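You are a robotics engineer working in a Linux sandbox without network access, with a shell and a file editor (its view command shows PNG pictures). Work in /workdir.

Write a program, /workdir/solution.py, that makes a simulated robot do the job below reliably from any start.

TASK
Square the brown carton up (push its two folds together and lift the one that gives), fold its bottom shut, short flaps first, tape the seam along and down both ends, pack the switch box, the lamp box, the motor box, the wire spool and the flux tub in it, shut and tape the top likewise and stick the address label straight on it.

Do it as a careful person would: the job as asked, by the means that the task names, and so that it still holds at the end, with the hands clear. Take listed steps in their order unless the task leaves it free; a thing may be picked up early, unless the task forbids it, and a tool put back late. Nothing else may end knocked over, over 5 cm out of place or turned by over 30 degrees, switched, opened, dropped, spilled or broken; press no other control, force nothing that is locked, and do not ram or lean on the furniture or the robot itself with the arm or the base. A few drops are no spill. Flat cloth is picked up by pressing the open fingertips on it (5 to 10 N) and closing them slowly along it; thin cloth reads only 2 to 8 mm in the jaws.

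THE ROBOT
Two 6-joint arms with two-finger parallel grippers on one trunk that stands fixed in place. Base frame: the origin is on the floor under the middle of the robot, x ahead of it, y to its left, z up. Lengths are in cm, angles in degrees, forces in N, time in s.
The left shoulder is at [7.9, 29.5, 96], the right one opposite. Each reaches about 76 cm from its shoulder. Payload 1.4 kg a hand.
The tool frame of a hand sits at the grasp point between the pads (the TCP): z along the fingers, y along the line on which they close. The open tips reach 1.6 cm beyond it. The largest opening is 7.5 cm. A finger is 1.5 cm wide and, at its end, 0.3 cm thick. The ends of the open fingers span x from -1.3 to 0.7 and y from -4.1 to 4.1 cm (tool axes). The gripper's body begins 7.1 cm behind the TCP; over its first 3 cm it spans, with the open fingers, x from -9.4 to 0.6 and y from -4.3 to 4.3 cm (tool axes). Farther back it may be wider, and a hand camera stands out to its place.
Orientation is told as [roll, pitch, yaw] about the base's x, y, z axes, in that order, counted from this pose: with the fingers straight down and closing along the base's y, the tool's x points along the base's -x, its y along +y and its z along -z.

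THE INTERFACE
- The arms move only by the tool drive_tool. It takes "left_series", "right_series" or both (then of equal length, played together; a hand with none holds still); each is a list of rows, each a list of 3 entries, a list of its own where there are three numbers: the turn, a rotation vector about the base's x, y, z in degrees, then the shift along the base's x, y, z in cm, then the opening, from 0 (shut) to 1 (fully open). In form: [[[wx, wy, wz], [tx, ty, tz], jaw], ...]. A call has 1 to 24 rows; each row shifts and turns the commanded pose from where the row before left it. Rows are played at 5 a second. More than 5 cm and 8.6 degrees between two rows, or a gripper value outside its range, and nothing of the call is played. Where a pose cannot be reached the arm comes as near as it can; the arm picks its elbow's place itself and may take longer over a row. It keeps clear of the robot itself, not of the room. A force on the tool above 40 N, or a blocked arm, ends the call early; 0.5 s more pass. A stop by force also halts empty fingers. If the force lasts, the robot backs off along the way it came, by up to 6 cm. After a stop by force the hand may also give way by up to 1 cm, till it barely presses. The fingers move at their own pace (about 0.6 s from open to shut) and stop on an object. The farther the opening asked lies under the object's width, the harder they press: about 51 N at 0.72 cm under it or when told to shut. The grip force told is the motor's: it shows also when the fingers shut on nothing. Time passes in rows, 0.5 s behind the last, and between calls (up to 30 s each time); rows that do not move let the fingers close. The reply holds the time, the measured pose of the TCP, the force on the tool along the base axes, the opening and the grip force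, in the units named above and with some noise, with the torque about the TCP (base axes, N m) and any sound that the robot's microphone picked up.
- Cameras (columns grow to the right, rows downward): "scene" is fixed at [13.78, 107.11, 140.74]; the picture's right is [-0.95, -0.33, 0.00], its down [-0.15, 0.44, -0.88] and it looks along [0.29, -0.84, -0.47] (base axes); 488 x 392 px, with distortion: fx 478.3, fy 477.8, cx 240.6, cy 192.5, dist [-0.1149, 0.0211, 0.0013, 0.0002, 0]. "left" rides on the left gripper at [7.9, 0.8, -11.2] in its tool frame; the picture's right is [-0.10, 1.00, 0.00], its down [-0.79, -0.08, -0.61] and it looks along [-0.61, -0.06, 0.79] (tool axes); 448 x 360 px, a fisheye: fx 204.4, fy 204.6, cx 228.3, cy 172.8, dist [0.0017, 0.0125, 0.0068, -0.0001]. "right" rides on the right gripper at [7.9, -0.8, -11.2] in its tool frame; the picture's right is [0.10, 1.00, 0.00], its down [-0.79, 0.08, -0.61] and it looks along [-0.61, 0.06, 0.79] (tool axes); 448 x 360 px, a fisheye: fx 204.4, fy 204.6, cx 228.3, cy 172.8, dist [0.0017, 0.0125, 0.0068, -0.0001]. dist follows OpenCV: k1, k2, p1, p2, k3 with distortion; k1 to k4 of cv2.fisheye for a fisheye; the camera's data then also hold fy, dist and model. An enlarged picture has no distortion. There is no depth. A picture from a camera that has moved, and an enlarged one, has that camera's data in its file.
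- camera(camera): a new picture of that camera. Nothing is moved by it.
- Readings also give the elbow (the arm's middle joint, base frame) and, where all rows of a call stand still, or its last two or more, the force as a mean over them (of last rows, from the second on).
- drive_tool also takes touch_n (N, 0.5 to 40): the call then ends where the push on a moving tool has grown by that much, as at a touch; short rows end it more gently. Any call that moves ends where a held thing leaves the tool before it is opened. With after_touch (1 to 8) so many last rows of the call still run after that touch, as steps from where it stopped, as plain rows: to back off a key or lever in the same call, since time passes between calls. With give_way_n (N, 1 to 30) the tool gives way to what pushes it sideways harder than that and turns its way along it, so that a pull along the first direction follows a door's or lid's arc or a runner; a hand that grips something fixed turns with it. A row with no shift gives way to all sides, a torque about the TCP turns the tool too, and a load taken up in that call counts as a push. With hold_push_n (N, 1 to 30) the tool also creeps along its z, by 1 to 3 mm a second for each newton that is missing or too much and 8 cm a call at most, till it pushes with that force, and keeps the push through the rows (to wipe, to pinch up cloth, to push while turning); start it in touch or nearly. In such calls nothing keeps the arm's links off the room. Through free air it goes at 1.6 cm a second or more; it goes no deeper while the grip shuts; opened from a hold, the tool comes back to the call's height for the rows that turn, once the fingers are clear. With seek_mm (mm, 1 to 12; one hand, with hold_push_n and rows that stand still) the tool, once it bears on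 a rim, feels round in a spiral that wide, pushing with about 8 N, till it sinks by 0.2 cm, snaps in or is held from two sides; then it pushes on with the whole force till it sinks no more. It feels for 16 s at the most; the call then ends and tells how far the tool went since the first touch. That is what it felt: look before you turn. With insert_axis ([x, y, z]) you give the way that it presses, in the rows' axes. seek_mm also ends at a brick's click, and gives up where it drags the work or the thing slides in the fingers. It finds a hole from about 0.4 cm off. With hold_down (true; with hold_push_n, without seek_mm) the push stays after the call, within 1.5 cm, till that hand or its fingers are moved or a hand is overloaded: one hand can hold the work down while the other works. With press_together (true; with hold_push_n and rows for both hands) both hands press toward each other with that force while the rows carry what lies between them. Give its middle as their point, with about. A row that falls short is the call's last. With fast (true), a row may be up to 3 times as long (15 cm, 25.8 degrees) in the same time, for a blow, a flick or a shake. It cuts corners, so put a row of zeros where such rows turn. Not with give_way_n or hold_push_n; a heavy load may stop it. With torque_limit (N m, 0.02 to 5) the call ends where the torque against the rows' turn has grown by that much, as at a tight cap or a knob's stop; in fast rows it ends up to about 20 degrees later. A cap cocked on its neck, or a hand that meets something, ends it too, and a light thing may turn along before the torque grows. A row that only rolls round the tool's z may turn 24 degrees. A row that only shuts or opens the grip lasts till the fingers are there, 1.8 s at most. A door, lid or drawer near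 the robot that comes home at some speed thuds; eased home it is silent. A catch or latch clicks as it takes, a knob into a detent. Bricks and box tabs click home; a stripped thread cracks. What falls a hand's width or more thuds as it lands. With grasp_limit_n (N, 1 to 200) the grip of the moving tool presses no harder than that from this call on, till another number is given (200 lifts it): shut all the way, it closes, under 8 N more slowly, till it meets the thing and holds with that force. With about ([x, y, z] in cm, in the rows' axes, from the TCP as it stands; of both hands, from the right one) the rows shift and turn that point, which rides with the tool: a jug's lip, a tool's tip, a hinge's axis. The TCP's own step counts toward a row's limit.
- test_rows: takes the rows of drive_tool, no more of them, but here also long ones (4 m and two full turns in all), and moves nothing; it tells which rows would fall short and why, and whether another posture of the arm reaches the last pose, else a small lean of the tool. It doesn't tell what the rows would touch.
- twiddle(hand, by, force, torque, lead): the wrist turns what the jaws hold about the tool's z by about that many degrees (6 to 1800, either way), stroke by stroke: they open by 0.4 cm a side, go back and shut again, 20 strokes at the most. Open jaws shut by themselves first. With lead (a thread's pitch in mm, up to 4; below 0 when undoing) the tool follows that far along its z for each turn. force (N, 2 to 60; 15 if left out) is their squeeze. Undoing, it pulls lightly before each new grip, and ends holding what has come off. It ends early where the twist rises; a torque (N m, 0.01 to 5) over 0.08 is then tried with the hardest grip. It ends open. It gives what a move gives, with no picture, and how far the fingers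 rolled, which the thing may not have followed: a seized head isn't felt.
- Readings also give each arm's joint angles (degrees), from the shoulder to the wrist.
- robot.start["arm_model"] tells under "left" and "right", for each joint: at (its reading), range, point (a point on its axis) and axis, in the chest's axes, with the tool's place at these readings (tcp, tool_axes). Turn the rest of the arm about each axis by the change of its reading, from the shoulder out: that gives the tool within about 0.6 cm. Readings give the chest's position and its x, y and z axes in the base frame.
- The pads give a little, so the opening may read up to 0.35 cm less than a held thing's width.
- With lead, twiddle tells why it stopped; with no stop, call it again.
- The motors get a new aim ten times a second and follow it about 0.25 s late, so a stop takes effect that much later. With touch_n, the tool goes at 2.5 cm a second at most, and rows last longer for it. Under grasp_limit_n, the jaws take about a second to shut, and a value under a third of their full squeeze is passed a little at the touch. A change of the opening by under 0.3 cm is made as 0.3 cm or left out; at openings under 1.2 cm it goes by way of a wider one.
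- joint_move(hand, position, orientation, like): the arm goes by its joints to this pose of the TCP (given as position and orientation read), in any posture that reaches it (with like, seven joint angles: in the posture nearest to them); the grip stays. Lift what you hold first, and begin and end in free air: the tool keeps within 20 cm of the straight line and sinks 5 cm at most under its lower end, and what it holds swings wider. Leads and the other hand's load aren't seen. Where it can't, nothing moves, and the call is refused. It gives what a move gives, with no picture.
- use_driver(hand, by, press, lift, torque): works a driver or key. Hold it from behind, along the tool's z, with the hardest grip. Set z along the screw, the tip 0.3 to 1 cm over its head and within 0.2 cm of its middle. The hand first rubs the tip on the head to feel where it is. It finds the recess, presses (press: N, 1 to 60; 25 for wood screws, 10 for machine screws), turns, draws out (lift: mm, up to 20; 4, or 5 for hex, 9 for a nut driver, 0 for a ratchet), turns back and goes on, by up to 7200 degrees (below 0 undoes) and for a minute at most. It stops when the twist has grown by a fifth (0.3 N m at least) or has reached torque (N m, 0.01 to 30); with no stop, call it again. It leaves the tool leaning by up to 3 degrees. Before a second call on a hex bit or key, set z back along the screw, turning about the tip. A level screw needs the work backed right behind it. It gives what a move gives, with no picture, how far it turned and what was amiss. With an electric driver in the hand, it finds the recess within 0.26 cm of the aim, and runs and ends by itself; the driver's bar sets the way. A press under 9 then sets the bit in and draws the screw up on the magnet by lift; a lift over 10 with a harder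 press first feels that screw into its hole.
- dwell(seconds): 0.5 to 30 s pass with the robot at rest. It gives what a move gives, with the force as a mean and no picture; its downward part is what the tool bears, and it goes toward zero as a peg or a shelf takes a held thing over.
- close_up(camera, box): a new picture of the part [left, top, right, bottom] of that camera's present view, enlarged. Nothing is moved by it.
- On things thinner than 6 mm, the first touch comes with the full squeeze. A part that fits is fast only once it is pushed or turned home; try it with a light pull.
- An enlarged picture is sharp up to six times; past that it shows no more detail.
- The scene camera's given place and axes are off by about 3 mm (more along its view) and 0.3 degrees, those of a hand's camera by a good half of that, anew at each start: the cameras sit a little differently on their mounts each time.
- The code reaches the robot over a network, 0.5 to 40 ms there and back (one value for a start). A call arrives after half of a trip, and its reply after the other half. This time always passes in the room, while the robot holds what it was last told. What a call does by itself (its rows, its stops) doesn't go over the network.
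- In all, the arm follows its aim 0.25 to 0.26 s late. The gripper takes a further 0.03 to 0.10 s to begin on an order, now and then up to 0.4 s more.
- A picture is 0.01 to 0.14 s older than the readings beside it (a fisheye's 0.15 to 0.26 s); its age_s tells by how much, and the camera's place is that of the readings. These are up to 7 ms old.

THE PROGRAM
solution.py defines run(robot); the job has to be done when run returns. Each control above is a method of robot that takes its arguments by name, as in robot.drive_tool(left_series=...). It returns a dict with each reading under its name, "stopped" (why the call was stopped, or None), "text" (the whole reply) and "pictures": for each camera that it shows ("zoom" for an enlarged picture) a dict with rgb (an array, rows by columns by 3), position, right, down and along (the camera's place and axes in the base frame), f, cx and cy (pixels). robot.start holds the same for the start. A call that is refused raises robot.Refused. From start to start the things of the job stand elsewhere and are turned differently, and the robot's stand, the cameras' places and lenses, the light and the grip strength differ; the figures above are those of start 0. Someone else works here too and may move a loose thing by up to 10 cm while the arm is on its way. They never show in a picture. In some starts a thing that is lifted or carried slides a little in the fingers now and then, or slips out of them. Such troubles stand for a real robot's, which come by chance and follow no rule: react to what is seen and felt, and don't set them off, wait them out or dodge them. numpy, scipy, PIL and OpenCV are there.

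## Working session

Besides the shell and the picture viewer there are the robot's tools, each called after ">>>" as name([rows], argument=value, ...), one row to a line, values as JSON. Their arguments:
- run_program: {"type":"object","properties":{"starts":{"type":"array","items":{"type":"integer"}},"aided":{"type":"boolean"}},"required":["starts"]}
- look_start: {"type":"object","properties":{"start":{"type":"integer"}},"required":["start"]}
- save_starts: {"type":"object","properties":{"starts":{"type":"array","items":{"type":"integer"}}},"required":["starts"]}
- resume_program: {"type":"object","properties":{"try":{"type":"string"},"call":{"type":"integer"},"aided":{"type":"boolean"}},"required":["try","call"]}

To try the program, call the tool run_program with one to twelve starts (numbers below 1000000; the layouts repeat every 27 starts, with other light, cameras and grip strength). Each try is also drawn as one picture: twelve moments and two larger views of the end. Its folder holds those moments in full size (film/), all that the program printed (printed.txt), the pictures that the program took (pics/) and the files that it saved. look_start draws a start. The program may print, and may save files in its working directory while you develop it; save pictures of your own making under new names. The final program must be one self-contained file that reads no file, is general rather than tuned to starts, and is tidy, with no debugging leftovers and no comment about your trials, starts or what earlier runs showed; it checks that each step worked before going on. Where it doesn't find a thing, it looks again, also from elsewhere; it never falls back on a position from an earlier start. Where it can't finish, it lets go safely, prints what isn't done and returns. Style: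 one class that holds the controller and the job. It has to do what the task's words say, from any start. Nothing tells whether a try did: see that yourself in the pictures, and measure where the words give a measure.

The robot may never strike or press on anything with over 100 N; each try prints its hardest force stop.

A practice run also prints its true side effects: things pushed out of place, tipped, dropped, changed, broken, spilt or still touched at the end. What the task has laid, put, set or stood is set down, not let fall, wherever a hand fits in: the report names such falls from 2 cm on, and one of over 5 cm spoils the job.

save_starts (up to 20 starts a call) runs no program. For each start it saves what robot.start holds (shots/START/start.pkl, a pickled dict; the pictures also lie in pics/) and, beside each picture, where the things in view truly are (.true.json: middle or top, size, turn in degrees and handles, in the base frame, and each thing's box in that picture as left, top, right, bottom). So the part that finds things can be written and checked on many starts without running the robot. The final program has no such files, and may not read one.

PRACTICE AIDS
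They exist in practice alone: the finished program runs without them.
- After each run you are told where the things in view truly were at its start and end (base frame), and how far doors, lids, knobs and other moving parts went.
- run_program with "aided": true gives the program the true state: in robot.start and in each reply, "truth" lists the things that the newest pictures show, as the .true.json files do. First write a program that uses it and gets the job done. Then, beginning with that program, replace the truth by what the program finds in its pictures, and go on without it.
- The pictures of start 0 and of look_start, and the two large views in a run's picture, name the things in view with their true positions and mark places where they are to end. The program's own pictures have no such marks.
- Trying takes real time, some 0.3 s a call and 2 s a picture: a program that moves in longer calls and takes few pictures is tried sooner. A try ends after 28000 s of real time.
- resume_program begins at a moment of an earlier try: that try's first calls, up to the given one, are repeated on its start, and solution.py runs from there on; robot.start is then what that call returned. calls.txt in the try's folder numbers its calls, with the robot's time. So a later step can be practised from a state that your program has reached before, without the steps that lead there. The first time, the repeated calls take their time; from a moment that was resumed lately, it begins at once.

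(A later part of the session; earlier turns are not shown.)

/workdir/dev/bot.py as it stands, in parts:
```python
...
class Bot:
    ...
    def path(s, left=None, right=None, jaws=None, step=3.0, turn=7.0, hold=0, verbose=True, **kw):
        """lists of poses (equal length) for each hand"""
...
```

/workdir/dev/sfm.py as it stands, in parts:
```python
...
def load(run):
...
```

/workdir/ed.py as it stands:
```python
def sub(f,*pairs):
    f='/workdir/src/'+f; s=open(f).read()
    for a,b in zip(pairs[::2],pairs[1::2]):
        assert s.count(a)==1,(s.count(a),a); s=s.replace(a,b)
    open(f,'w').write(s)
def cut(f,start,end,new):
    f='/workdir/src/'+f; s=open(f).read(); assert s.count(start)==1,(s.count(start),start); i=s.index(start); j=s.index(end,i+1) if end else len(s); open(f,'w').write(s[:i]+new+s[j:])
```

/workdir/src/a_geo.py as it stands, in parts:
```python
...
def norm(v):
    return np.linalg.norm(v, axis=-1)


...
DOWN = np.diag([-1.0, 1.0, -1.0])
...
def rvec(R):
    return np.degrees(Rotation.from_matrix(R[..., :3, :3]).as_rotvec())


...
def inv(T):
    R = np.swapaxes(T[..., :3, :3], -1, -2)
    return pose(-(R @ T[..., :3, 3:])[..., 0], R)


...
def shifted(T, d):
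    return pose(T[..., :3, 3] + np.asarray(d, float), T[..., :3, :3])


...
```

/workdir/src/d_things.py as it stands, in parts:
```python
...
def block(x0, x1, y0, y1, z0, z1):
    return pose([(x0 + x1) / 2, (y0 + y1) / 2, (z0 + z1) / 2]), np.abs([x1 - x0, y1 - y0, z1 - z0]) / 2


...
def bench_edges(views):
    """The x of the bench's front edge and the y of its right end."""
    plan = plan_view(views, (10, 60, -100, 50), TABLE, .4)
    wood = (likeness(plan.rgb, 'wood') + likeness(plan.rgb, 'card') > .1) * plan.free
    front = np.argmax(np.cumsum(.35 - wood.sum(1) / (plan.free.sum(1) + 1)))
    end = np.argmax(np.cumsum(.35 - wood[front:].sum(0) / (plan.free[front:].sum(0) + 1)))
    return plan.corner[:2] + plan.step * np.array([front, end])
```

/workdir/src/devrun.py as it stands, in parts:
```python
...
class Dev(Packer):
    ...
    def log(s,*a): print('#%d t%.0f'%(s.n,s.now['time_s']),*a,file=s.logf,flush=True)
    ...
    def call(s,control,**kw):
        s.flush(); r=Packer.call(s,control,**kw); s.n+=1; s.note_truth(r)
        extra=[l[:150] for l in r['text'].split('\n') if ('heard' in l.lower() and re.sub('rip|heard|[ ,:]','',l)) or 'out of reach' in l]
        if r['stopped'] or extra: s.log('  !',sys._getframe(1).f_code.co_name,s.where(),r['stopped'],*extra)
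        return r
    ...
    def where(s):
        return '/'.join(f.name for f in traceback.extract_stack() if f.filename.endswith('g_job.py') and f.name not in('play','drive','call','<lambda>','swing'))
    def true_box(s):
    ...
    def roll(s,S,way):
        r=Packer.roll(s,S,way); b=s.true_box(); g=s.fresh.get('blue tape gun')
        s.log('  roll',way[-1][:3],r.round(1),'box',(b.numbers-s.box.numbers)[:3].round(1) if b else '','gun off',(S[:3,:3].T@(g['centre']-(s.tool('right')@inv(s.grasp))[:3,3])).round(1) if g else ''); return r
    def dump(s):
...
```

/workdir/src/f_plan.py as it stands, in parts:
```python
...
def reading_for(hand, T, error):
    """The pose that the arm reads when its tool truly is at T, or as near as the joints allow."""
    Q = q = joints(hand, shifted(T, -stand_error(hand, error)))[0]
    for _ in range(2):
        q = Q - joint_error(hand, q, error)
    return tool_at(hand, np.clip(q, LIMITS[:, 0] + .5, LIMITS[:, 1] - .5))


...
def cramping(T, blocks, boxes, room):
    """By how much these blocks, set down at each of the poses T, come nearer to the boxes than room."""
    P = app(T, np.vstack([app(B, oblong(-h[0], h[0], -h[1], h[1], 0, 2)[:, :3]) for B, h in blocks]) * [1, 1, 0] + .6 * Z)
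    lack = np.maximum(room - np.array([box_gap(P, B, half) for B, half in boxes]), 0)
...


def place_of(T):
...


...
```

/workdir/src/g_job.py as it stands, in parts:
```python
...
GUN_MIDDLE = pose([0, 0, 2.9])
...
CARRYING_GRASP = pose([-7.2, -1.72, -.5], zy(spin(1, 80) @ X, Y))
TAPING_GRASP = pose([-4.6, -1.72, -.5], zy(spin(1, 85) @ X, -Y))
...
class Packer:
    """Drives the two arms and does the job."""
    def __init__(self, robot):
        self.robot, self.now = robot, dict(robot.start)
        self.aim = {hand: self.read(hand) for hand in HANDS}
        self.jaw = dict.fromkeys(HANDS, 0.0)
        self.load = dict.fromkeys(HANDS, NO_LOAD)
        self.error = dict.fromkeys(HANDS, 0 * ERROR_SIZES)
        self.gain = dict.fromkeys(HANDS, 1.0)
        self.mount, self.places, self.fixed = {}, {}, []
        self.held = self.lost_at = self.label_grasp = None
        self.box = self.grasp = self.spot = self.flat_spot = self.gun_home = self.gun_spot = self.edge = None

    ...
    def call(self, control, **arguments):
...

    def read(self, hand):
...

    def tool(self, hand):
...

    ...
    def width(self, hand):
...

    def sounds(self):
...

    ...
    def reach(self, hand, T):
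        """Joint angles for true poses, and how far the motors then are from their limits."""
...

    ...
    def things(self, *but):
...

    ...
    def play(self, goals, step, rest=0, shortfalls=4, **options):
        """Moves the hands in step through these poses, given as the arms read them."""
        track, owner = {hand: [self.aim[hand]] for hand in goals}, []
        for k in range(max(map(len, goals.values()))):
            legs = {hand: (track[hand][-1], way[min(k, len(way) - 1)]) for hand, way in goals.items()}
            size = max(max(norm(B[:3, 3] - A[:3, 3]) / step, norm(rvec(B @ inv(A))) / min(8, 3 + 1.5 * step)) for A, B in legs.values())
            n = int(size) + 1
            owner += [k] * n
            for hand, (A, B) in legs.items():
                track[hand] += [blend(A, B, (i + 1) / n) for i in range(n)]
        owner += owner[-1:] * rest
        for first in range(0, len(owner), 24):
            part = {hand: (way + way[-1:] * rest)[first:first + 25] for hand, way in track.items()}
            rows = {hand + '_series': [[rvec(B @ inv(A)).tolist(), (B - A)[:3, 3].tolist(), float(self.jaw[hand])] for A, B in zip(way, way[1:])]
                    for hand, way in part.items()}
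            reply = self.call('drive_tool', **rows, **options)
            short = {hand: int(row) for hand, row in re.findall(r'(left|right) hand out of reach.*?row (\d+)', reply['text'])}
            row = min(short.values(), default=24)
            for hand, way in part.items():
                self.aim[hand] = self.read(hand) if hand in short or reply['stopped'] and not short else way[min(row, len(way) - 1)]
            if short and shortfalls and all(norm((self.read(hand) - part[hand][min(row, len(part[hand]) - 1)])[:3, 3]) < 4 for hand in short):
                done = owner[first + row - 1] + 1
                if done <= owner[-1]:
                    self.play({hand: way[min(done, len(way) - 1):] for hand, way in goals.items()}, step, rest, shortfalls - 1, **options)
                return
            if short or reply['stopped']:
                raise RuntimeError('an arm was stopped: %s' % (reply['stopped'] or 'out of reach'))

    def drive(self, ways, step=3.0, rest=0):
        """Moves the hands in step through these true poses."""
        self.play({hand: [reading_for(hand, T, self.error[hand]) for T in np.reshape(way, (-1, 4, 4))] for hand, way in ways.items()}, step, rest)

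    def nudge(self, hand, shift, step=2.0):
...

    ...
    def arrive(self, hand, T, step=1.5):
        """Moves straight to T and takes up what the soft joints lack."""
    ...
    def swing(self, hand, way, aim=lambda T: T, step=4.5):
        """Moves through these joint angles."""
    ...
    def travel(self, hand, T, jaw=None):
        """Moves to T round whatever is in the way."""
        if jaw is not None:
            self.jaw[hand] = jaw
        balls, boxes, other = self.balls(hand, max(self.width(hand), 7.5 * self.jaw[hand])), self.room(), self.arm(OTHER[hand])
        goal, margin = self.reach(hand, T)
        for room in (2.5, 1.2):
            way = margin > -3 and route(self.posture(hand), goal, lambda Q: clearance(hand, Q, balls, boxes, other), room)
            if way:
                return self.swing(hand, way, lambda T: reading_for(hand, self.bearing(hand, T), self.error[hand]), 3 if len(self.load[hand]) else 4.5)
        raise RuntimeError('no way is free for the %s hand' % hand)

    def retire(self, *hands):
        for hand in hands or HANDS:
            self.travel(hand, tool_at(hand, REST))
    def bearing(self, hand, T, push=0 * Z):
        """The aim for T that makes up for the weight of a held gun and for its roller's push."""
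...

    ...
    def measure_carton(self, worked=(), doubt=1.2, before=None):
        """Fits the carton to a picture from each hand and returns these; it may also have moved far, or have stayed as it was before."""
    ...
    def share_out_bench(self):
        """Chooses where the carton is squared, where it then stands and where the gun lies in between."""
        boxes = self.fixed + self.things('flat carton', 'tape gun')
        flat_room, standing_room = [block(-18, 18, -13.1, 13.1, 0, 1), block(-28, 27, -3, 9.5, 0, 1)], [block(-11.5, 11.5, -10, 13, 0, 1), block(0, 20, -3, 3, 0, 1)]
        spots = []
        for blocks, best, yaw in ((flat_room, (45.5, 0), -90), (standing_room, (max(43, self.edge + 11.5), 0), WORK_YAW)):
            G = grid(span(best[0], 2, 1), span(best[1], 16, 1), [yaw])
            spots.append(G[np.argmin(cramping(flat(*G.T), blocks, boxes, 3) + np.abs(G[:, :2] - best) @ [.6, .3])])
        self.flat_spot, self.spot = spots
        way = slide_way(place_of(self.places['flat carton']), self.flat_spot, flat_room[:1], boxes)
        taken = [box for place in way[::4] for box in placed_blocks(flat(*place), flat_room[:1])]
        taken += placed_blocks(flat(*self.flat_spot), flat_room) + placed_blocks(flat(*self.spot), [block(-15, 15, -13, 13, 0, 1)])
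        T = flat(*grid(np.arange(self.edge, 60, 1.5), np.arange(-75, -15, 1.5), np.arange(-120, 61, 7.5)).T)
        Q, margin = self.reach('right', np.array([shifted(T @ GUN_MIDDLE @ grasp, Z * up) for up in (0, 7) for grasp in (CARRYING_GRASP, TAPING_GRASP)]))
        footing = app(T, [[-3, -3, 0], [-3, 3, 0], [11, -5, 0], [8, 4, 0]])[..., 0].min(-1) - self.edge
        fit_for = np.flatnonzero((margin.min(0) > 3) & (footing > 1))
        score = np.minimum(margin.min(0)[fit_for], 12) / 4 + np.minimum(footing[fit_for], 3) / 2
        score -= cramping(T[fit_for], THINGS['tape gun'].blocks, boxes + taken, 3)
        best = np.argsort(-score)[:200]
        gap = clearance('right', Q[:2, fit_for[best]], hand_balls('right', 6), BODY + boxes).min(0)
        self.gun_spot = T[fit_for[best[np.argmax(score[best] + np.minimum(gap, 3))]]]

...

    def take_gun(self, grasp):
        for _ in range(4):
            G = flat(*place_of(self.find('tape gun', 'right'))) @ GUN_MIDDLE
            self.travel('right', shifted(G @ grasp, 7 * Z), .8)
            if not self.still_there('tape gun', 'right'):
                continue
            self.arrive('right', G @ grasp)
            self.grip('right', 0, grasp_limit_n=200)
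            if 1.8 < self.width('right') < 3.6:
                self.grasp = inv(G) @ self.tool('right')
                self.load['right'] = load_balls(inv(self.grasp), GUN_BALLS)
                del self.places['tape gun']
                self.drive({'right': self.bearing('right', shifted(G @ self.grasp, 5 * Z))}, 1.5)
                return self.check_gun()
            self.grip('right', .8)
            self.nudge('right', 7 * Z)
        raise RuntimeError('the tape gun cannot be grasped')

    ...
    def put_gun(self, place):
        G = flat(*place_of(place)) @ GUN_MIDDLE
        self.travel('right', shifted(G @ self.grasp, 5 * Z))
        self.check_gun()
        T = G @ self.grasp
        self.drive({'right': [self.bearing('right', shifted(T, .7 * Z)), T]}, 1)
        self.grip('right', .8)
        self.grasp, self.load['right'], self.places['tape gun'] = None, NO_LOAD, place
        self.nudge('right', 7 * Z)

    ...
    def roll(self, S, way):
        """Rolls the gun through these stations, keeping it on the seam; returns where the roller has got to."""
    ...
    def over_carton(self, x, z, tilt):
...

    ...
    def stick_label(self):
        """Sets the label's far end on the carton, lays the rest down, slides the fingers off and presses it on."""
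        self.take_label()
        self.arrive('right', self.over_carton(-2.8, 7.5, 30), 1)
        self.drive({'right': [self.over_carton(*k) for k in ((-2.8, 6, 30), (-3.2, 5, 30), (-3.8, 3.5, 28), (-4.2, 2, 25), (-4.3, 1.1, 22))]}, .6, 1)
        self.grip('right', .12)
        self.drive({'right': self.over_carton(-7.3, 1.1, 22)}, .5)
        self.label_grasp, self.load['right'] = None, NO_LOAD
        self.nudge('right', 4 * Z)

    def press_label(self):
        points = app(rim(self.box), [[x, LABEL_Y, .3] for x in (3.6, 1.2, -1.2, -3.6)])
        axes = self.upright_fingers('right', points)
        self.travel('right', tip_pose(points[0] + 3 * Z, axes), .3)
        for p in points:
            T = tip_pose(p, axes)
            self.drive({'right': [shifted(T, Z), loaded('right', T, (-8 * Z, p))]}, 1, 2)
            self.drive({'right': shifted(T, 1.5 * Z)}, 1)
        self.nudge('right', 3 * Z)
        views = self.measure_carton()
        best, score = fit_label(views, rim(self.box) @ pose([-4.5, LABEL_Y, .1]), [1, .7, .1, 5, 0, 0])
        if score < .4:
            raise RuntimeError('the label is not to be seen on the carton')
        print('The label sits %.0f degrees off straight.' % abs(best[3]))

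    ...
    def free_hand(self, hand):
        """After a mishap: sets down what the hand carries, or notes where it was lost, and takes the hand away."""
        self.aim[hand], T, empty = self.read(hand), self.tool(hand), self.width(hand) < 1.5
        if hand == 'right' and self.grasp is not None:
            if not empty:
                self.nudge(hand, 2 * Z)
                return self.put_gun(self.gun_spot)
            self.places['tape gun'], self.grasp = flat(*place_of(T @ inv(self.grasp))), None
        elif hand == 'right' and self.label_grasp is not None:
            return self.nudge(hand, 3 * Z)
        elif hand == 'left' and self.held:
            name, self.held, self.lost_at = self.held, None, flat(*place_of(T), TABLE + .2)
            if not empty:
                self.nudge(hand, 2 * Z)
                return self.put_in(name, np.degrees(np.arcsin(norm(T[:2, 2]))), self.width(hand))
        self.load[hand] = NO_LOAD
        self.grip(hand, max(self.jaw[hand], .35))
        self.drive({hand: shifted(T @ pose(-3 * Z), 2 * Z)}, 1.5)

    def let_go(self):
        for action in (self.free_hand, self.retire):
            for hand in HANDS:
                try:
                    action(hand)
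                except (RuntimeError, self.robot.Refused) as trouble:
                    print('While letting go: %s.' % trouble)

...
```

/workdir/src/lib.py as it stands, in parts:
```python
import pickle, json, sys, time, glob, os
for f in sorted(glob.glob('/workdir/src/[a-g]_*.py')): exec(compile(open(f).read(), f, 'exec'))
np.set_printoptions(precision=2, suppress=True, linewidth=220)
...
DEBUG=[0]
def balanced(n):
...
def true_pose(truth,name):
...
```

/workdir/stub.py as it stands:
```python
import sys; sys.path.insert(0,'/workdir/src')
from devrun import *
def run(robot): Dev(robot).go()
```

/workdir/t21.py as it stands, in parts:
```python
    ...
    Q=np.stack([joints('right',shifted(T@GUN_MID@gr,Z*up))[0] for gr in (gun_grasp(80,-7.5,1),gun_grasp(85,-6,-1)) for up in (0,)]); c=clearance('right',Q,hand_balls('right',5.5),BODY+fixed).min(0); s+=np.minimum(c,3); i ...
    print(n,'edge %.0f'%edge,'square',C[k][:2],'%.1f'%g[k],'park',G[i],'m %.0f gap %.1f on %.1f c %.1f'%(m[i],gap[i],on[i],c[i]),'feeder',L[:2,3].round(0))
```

```bash
cd /workdir; export OMP_NUM_THREADS=1; python - <<'E'
from ed import *
sub('g_job.py',
"""        score = np.minimum(margin.min(0)[fit_for], 12) / 4 + np.minimum(footing[fit_for], 3) / 2
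""","""        folded = np.maximum(Q[:, fit_for, 2].max(0) - 138, 0)
        score = np.minimum(margin.min(0)[fit_for], 12) / 4 + np.minimum(footing[fit_for], 3) / 2 - folded / 6
""",
"""        self.mount, self.places, self.fixed = {}, {}, []
""","""        self.mount, self.places, self.fixed, self.adrift, self.rows = {}, {}, [], set(), 24
""")
cut('g_job.py',"        for first in range(0, len(owner), 24):","    def drive(self",'''        for first in range(0, len(owner), self.rows):
            part = {hand: (way + way[-1:] * rest)[first:first + self.rows + 1] for hand, way in track.items()}
            rows = {hand + '_series': [[rvec(B @ inv(A)).tolist(), (B - A)[:3, 3].tolist(), float(self.jaw[hand])] for A, B in zip(way, way[1:])]
                    for hand, way in part.items()}
            reply = self.call('drive_tool', **rows, **options)
            short = {hand: int(row) for hand, row in re.findall(r'(left|right) hand out of reach.*?row (\\d+)', reply['text'])}
            if self.grasp is not None:
                # Under the gun's weight, the stretched arm may trail so far that it counts as blocked.
                short.update(('right', int(row)) for row in re.findall(r'row (\\d+) \\(right hand\\): the arm was blocked', reply['text']))
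            row = min(short.values(), default=self.rows)
            self.aim.update({hand: way[min(row, len(way) - 1)] for hand, way in part.items()})
            near = all(norm((self.read(hand) - self.aim[hand])[:3, 3]) < 4 + 9 * (hand == 'right' and self.grasp is not None) for hand in short)
            for hand in set(short) | set(goals if reply['stopped'] else ()):
                self.settle(hand, self.bearing(hand, self.read(hand)))
            if short and shortfalls and near:
                done = owner[first + row - 1] + 1
                if done <= owner[-1]:
                    self.play({hand: way[min(done, len(way) - 1):] for hand, way in goals.items()}, step, rest, shortfalls - 1, **options)
                return
            if short or reply['stopped']:
                raise RuntimeError('an arm was stopped: %s' % (reply['stopped'] or 'out of reach'))

    def settle(self, hand, A):
        """Commands A outright, since a stop leaves the commanded pose unknown."""
        self.aim[hand] = A
        self.adrift.add(hand)
        angles = Rotation.from_matrix(A[:3, :3] @ DOWN).as_euler('xyz', degrees=True)
        with suppress(self.robot.Refused):
            if not self.call('joint_move', hand=hand, position=A[:3, 3].tolist(), orientation=angles.tolist(), like=self.now[hand + '_joint angles'])['stopped']:
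                self.adrift.remove(hand)

''')
sub('g_job.py',
"""                return self.swing(hand, way, lambda T: reading_for(hand, self.bearing(hand, T), self.error[hand]), 3 if len(self.load[hand]) else 4.5)
""","""                self.swing(hand, way, lambda T: reading_for(hand, self.bearing(hand, T), self.error[hand]), 3 if len(self.load[hand]) else 4.5)
                if hand in self.adrift:
                    self.settle(hand, self.aim[hand])
                return
""",
"""        self.aim[hand], T, empty = self.read(hand), self.tool(hand), self.width(hand) < 1.5
""","""        self.call('dwell', seconds=.5)
        self.settle(hand, self.bearing(hand, self.read(hand)))
        T, empty = self.tool(hand), self.width(hand) < 1.5
""")
E
head -22 src/a_geo.py; cat fake.py | head -50
```

```text
"""Squares, folds, tapes, packs and labels the brown carton. Lengths in cm, angles in degrees, forces in N."""
import re
from types import SimpleNamespace

import cv2
import numpy as np
from scipy.optimize import least_squares
from scipy.sparse.csgraph import dijkstra
from scipy.spatial.transform import Rotation

X, Y, Z = np.eye(3)
HANDS = ('left', 'right')
SIDE = {'left': 1, 'right': -1}
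OTHER = {'left': 'right', 'right': 'left'}
TABLE = 74.0


# ---------------------------------------------------------------- poses

def norm(v):
    return np.linalg.norm(v, axis=-1)

"""kinematic stand-in for the robot, to catch slips of the pen"""
import sys; sys.path.insert(0,'/workdir/src')
from devrun import *
import lib
n=int(sys.argv[1]); os.makedirs('/tmp/fake_start%d'%n,exist_ok=True); os.chdir('/tmp/fake_start%d'%n)
V,truth=balanced(n); found={**pickle.load(open('/workdir/found0.pkl','rb')),**pickle.load(open('/workdir/found1.pkl','rb'))}[n]
lib.loaded=lambda h,T,*l: T
lib.fit_carton=lambda v,b,*a:(b,.8); lib.search_carton=lambda v,b,w:[b]; lib.evidence=lambda v,b:50; lib.tape_shown=lambda v,b:np.ones(3); lib.fit_label=lambda *a:(np.zeros(6),1)
class Fake:
    def __init__(s): s.T={h:tool_at(h,REST) for h in HANDS}; s.w={h:0 for h in HANDS}; s.t=0; s.start=s.reply()
    def reply(s):
        r=dict(time_s=s.t,stopped=None,text='snap')
        for h in HANDS: r[h+'_position']=s.T[h][:3,3]; r[h+'_orientation']=Rotation.from_matrix(s.T[h][:3,:3]@DOWN).as_euler('xyz',degrees=True); r[h+'_width']=s.w[h]
        return r
    Refused=KeyError
    def dwell(s,seconds): s.t+=seconds; return s.reply()
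    def drive_tool(s,**k):
        for h in HANDS:
            for w,t,j in k.get(h+'_series',[]):
                assert norm(w)<8.6 and norm(t)<5 and 0<=j<=1
                s.T[h]=pose(s.T[h][:3,3]+t,rmat(w)@s.T[h][:3,:3]); s.w[h]=max(j*7.5,getattr(s,'obj',{}).get(h,0))
        s.t+=.5+.2*max(len(k.get(h+'_series',[])) for h in HANDS); return s.reply()
class FDev(Dev):
    def flush(s): pass
    def see(s,h): s.pics=getattr(s,'pics',0)+1
    def look(s,h,t,far,az=0,el=90,lee=25):
        Dev.look(s,h,t,far,az,el,lee); d=(s.tool(h)@s.mount[h])[:3,3]-t; s.log('  looked',h,s.where()[8:],'%.0f %.0f %.0f want'%(norm(d),np.degrees(np.arctan2(d[1],d[0])),np.degrees(np.arcsin(unit(d)[2]))),round(far),round(az),el)
    def check_gun(s): pass
    def in_carton(s,name):
        S=rim(s.box)
        if name=='lamp box':
            for el in (90,105): s.look('left', app(S, -9 * Z), 32, yaw_of(S), el, 8)
        return True
    def measure_carton(s,*a,**k): return Packer.measure_carton(s,*a,**k)
    def find(s,name,hand): s.look(hand,app(s.places[name],Z*THINGS[name].level),22+.6*norm(THINGS[name].lines[:,:2]).max()); return s.places[name]
    def still_there(s,name,hand): s.robot.obj={hand:2.6 if name=='tape gun' else s.plan_pick(name)[2]}; return True
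    def grip(s,h,j,**k):
        Dev.grip(s,h,j,**k); 
        if j>0: s.robot.obj={}
    def survey(s):
        s.error=pickle.load(open('/workdir/runs/076_start%d/err.pkl'%n,'rb')); s.mount={v.hand:v.mount for v in V}; s.edge,end=bench_edges(V); s.fixed=[block(-50,150,end-20,end,0,200)]
        s.places={k:found[k] if k=='board' else true_pose(truth,k) for k in THINGS}; s.fixed.append(block(s.edge,120,s.places['tray'][1,3]+19,120,74,83)); s.gun_home=s.places['tape gun']; s.share_out_bench()
    def push_folds(s):
        tip=s.tip; s.tip=lambda h,t=TIP: tip(h,t)+[0,SIDE[h]*.9,0]; r=Dev.push_folds(s); del s.tip; return r
    def drive(s,ways,*a,**k):
        Dev.drive(s,ways,*a,**k)
        for h in ways:
            B=s.balls(h); B=B[(B[:,2]<-1)|(np.arange(len(B))>=len(B)-len(s.load[h]))]; Q=joints(h,np.reshape(ways[h],(-1,4,4)))[0]
            g=clearance(h,Q,B,BODY+s.fixed+s.things('flat carton','tape gun','label',*(SLOTS if 'pack' in s.where() else []),'tray'),None).min(); o=ball_gap(*s.arm(h),*s.arm(OTHER[h]))
            if g<.8 or o<1: s.log('  close',h,s.where(),'%.1f other %.1f'%(g,o))
```

```bash
cd /workdir; export OMP_NUM_THREADS=1; python - <<'E'
from ed import *
sub('a_geo.py',"import re\n","import re\nfrom contextlib import suppress\n")
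sub('g_job.py',
"""        T, empty = self.tool(hand), self.width(hand) < 1.5
""","""        T, empty = self.tool(hand), self.jaw[hand] > 0 or self.width(hand) < 1.5
""",
"""    def take_gun(self, grasp):
""","""    def take_gun(self, grasp):
        if self.grasp is not None:
            self.free_hand('right')
""",
"""        self.drive({'right': [self.bearing('right', shifted(T, .7 * Z)), T]}, 1)
""","""        self.drive({'right': [self.bearing('right', shifted(T, .7 * Z)), T]}, 1)
        if (self.tool('right') - T)[2, 3] > 1.5:
            raise RuntimeError('the tape gun does not come down')
""",
"""                except (RuntimeError, self.robot.Refused) as trouble:
                    print('While""","""                except Exception as trouble:
                    print('While""",
"""            except (RuntimeError, self.robot.Refused) as trouble:
                print('Trouble""","""            except Exception as trouble:
                print('Trouble""",
"""        self.arrive('right', self.over_carton(-2.8, 7.5, 30), 1)
""","""        self.arrive('right', self.over_carton(-2.8, 7.5, 30), 1)
        self.rows = 6
""",
"""        self.nudge('right', 3 * Z)
        views = self.measure_carton()
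""","""        self.nudge('right', 3 * Z)
        self.rows = 24
        views = self.measure_carton()
""")
sub('devrun.py',"r=Packer.roll(s,S,way); b=s.true_box()","s.rips=''; r=Packer.roll(s,S,way); b=s.true_box()",
"s.log('  roll',way[-1][:3],","s.log('  roll',way[-1],s.rips,",
"        extra=[l[:150]","        s.rips=getattr(s,'rips','')[-30:]+('r' if 'rip' in s.sounds() else '.')\n        extra=[l[:150]",
"if r['stopped'] or extra:","if r['stopped'] or extra and 'snap' not in extra[0] or control=='joint_move':",
"s.rips,r.round(1)","s.rips,s.sounds(),r.round(1)")
E
sed -i "s/text='snap'/text='heard: rip, snap'/" fake.py
cat > t.py <<'E'
import sys; sys.path.insert(0,'src')
from lib import *
found={**pickle.load(open('/workdir/found0.pkl','rb')),**pickle.load(open('/workdir/found1.pkl','rb'))}
st0=pickle.load(open('runs/099_start28/state_01.pkl','rb'))['state']
for n in range(27):
    d=pickle.load(open('shots/%d/start.pkl'%n,'rb')) if 0 else None
    try: V,truth=balanced(n)
    except Exception as e: print(n,repr(e)); continue
    s=Packer.__new__(Packer); s.error=pickle.load(open('/workdir/runs/076_start%d/err.pkl'%n,'rb')); s.edge,end=bench_edges(V); s.fixed=[block(-50,150,end-20,end,0,200)]
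    s.places={k:found[n][k] if k=='board' else true_pose(truth,k) for k in THINGS}; s.fixed.append(block(s.edge,120,s.places['tray'][1,3]+19,120,74,83)); s.share_out_bench()
    q,m=s.reach('right',np.array([s.gun_spot@GUN_MIDDLE@g for g in (CARRYING_GRASP,TAPING_GRASP)]))
    qh,mh=s.reach('right',s.places['tape gun']@GUN_MIDDLE@CARRYING_GRASP)
    print(n,'edge %.0f'%s.edge,place_of(s.gun_spot).round(),'elbow',q[:,2].round(),'m',m.round(),'cramp %.1f'%cramping(s.gun_spot[None],THINGS['tape gun'].blocks,s.fixed+s.things('flat carton','tape gun'),3)[0],'home elbow %.0f m %.0f'%(qh[2],mh))
E
time python t.py
```

```text
0 edge 32 [ 40. -51. -90.] elbow [113. 117.] m [51. 12.] cramp 0.1 home elbow 85 m 41
1 FileNotFoundError(2, 'No such file or directory')
2 edge 23 [ 39. -44. -90.] elbow [121. 123.] m [43. 22.] cramp 0.0 home elbow 106 m 57
3 FileNotFoundError(2, 'No such file or directory')
4 FileNotFoundError(2, 'No such file or directory')
5 edge 23 [ 35. -48. -98.] elbow [127. 129.] m [45. 20.] cramp 0.0 home elbow 114 m 61
6 edge 28 [ 34. -57.  15.] elbow [106. 110.] m [50. 13.] cramp 0.0 home elbow 101 m 57
7 edge 18 [ 25. -57.  38.] elbow [111. 108.] m [17. 46.] cramp 0.0 home elbow 125 m 50
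8 edge 18 [ 30. -51.  15.] elbow [127. 130.] m [48. 15.] cramp 0.0 home elbow 130 m 45
9 edge 33 [ 40. -42. -82.] elbow [121. 124.] m [49. 13.] cramp 0.0 home elbow 90 m 46
10 FileNotFoundError(2, 'No such file or directory')
11 FileNotFoundError(2, 'No such file or directory')
12 FileNotFoundError(2, 'No such file or directory')
13 edge 33 [ 42. -33. -68.] elbow [123. 126.] m [49. 15.] cramp 0.0 home elbow 89 m 45
14 edge 18 [ 25. -57.   7.] elbow [121. 124.] m [48. 17.] cramp 0.0 home elbow 134 m 41
15 FileNotFoundError(2, 'No such file or directory')
16 FileNotFoundError(2, 'No such file or directory')
17 FileNotFoundError(2, 'No such file or directory')
18 FileNotFoundError(2, 'No such file or directory')
19 FileNotFoundError(2, 'No such file or directory')
20 FileNotFoundError(2, 'No such file or directory')
21 edge 28 [ 43. -42. -98.] elbow [110. 110.] m [26. 35.] cramp 0.0 home elbow 100 m 56
22 FileNotFoundError(2, 'No such file or directory')
23 edge 28 [ 40. -38. -82.] elbow [124. 126.] m [40. 25.] cramp 0.0 home elbow 89 m 45
24 FileNotFoundError(2, 'No such file or directory')
25 edge 28 [ 35. -38. -82.] elbow [136. 137.] m [39. 27.] cramp 0.0 home elbow 101 m 57
26 FileNotFoundError(2, 'No such file or directory')
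real	0m30.206s
user	0m27.918s
sys	0m2.132s
```

```bash
cd /workdir; export OMP_NUM_THREADS=1; cat > build.py <<'E'
import glob,re
s=''.join(open(f).read() for f in sorted(glob.glob('/workdir/src/[a-g]_*.py')))
s=re.sub(r'(?m)^ *if DEBUG:.*\n','',s)
assert 'DEBUG' not in s
open('/workdir/final.py','w').write(s)
print(len(s.split('\n')),'lines')
E
python build.py; cp stub.py solution.py; python fake.py 8 | tail -3
```

```text
1844 lines
done
pics 46
```

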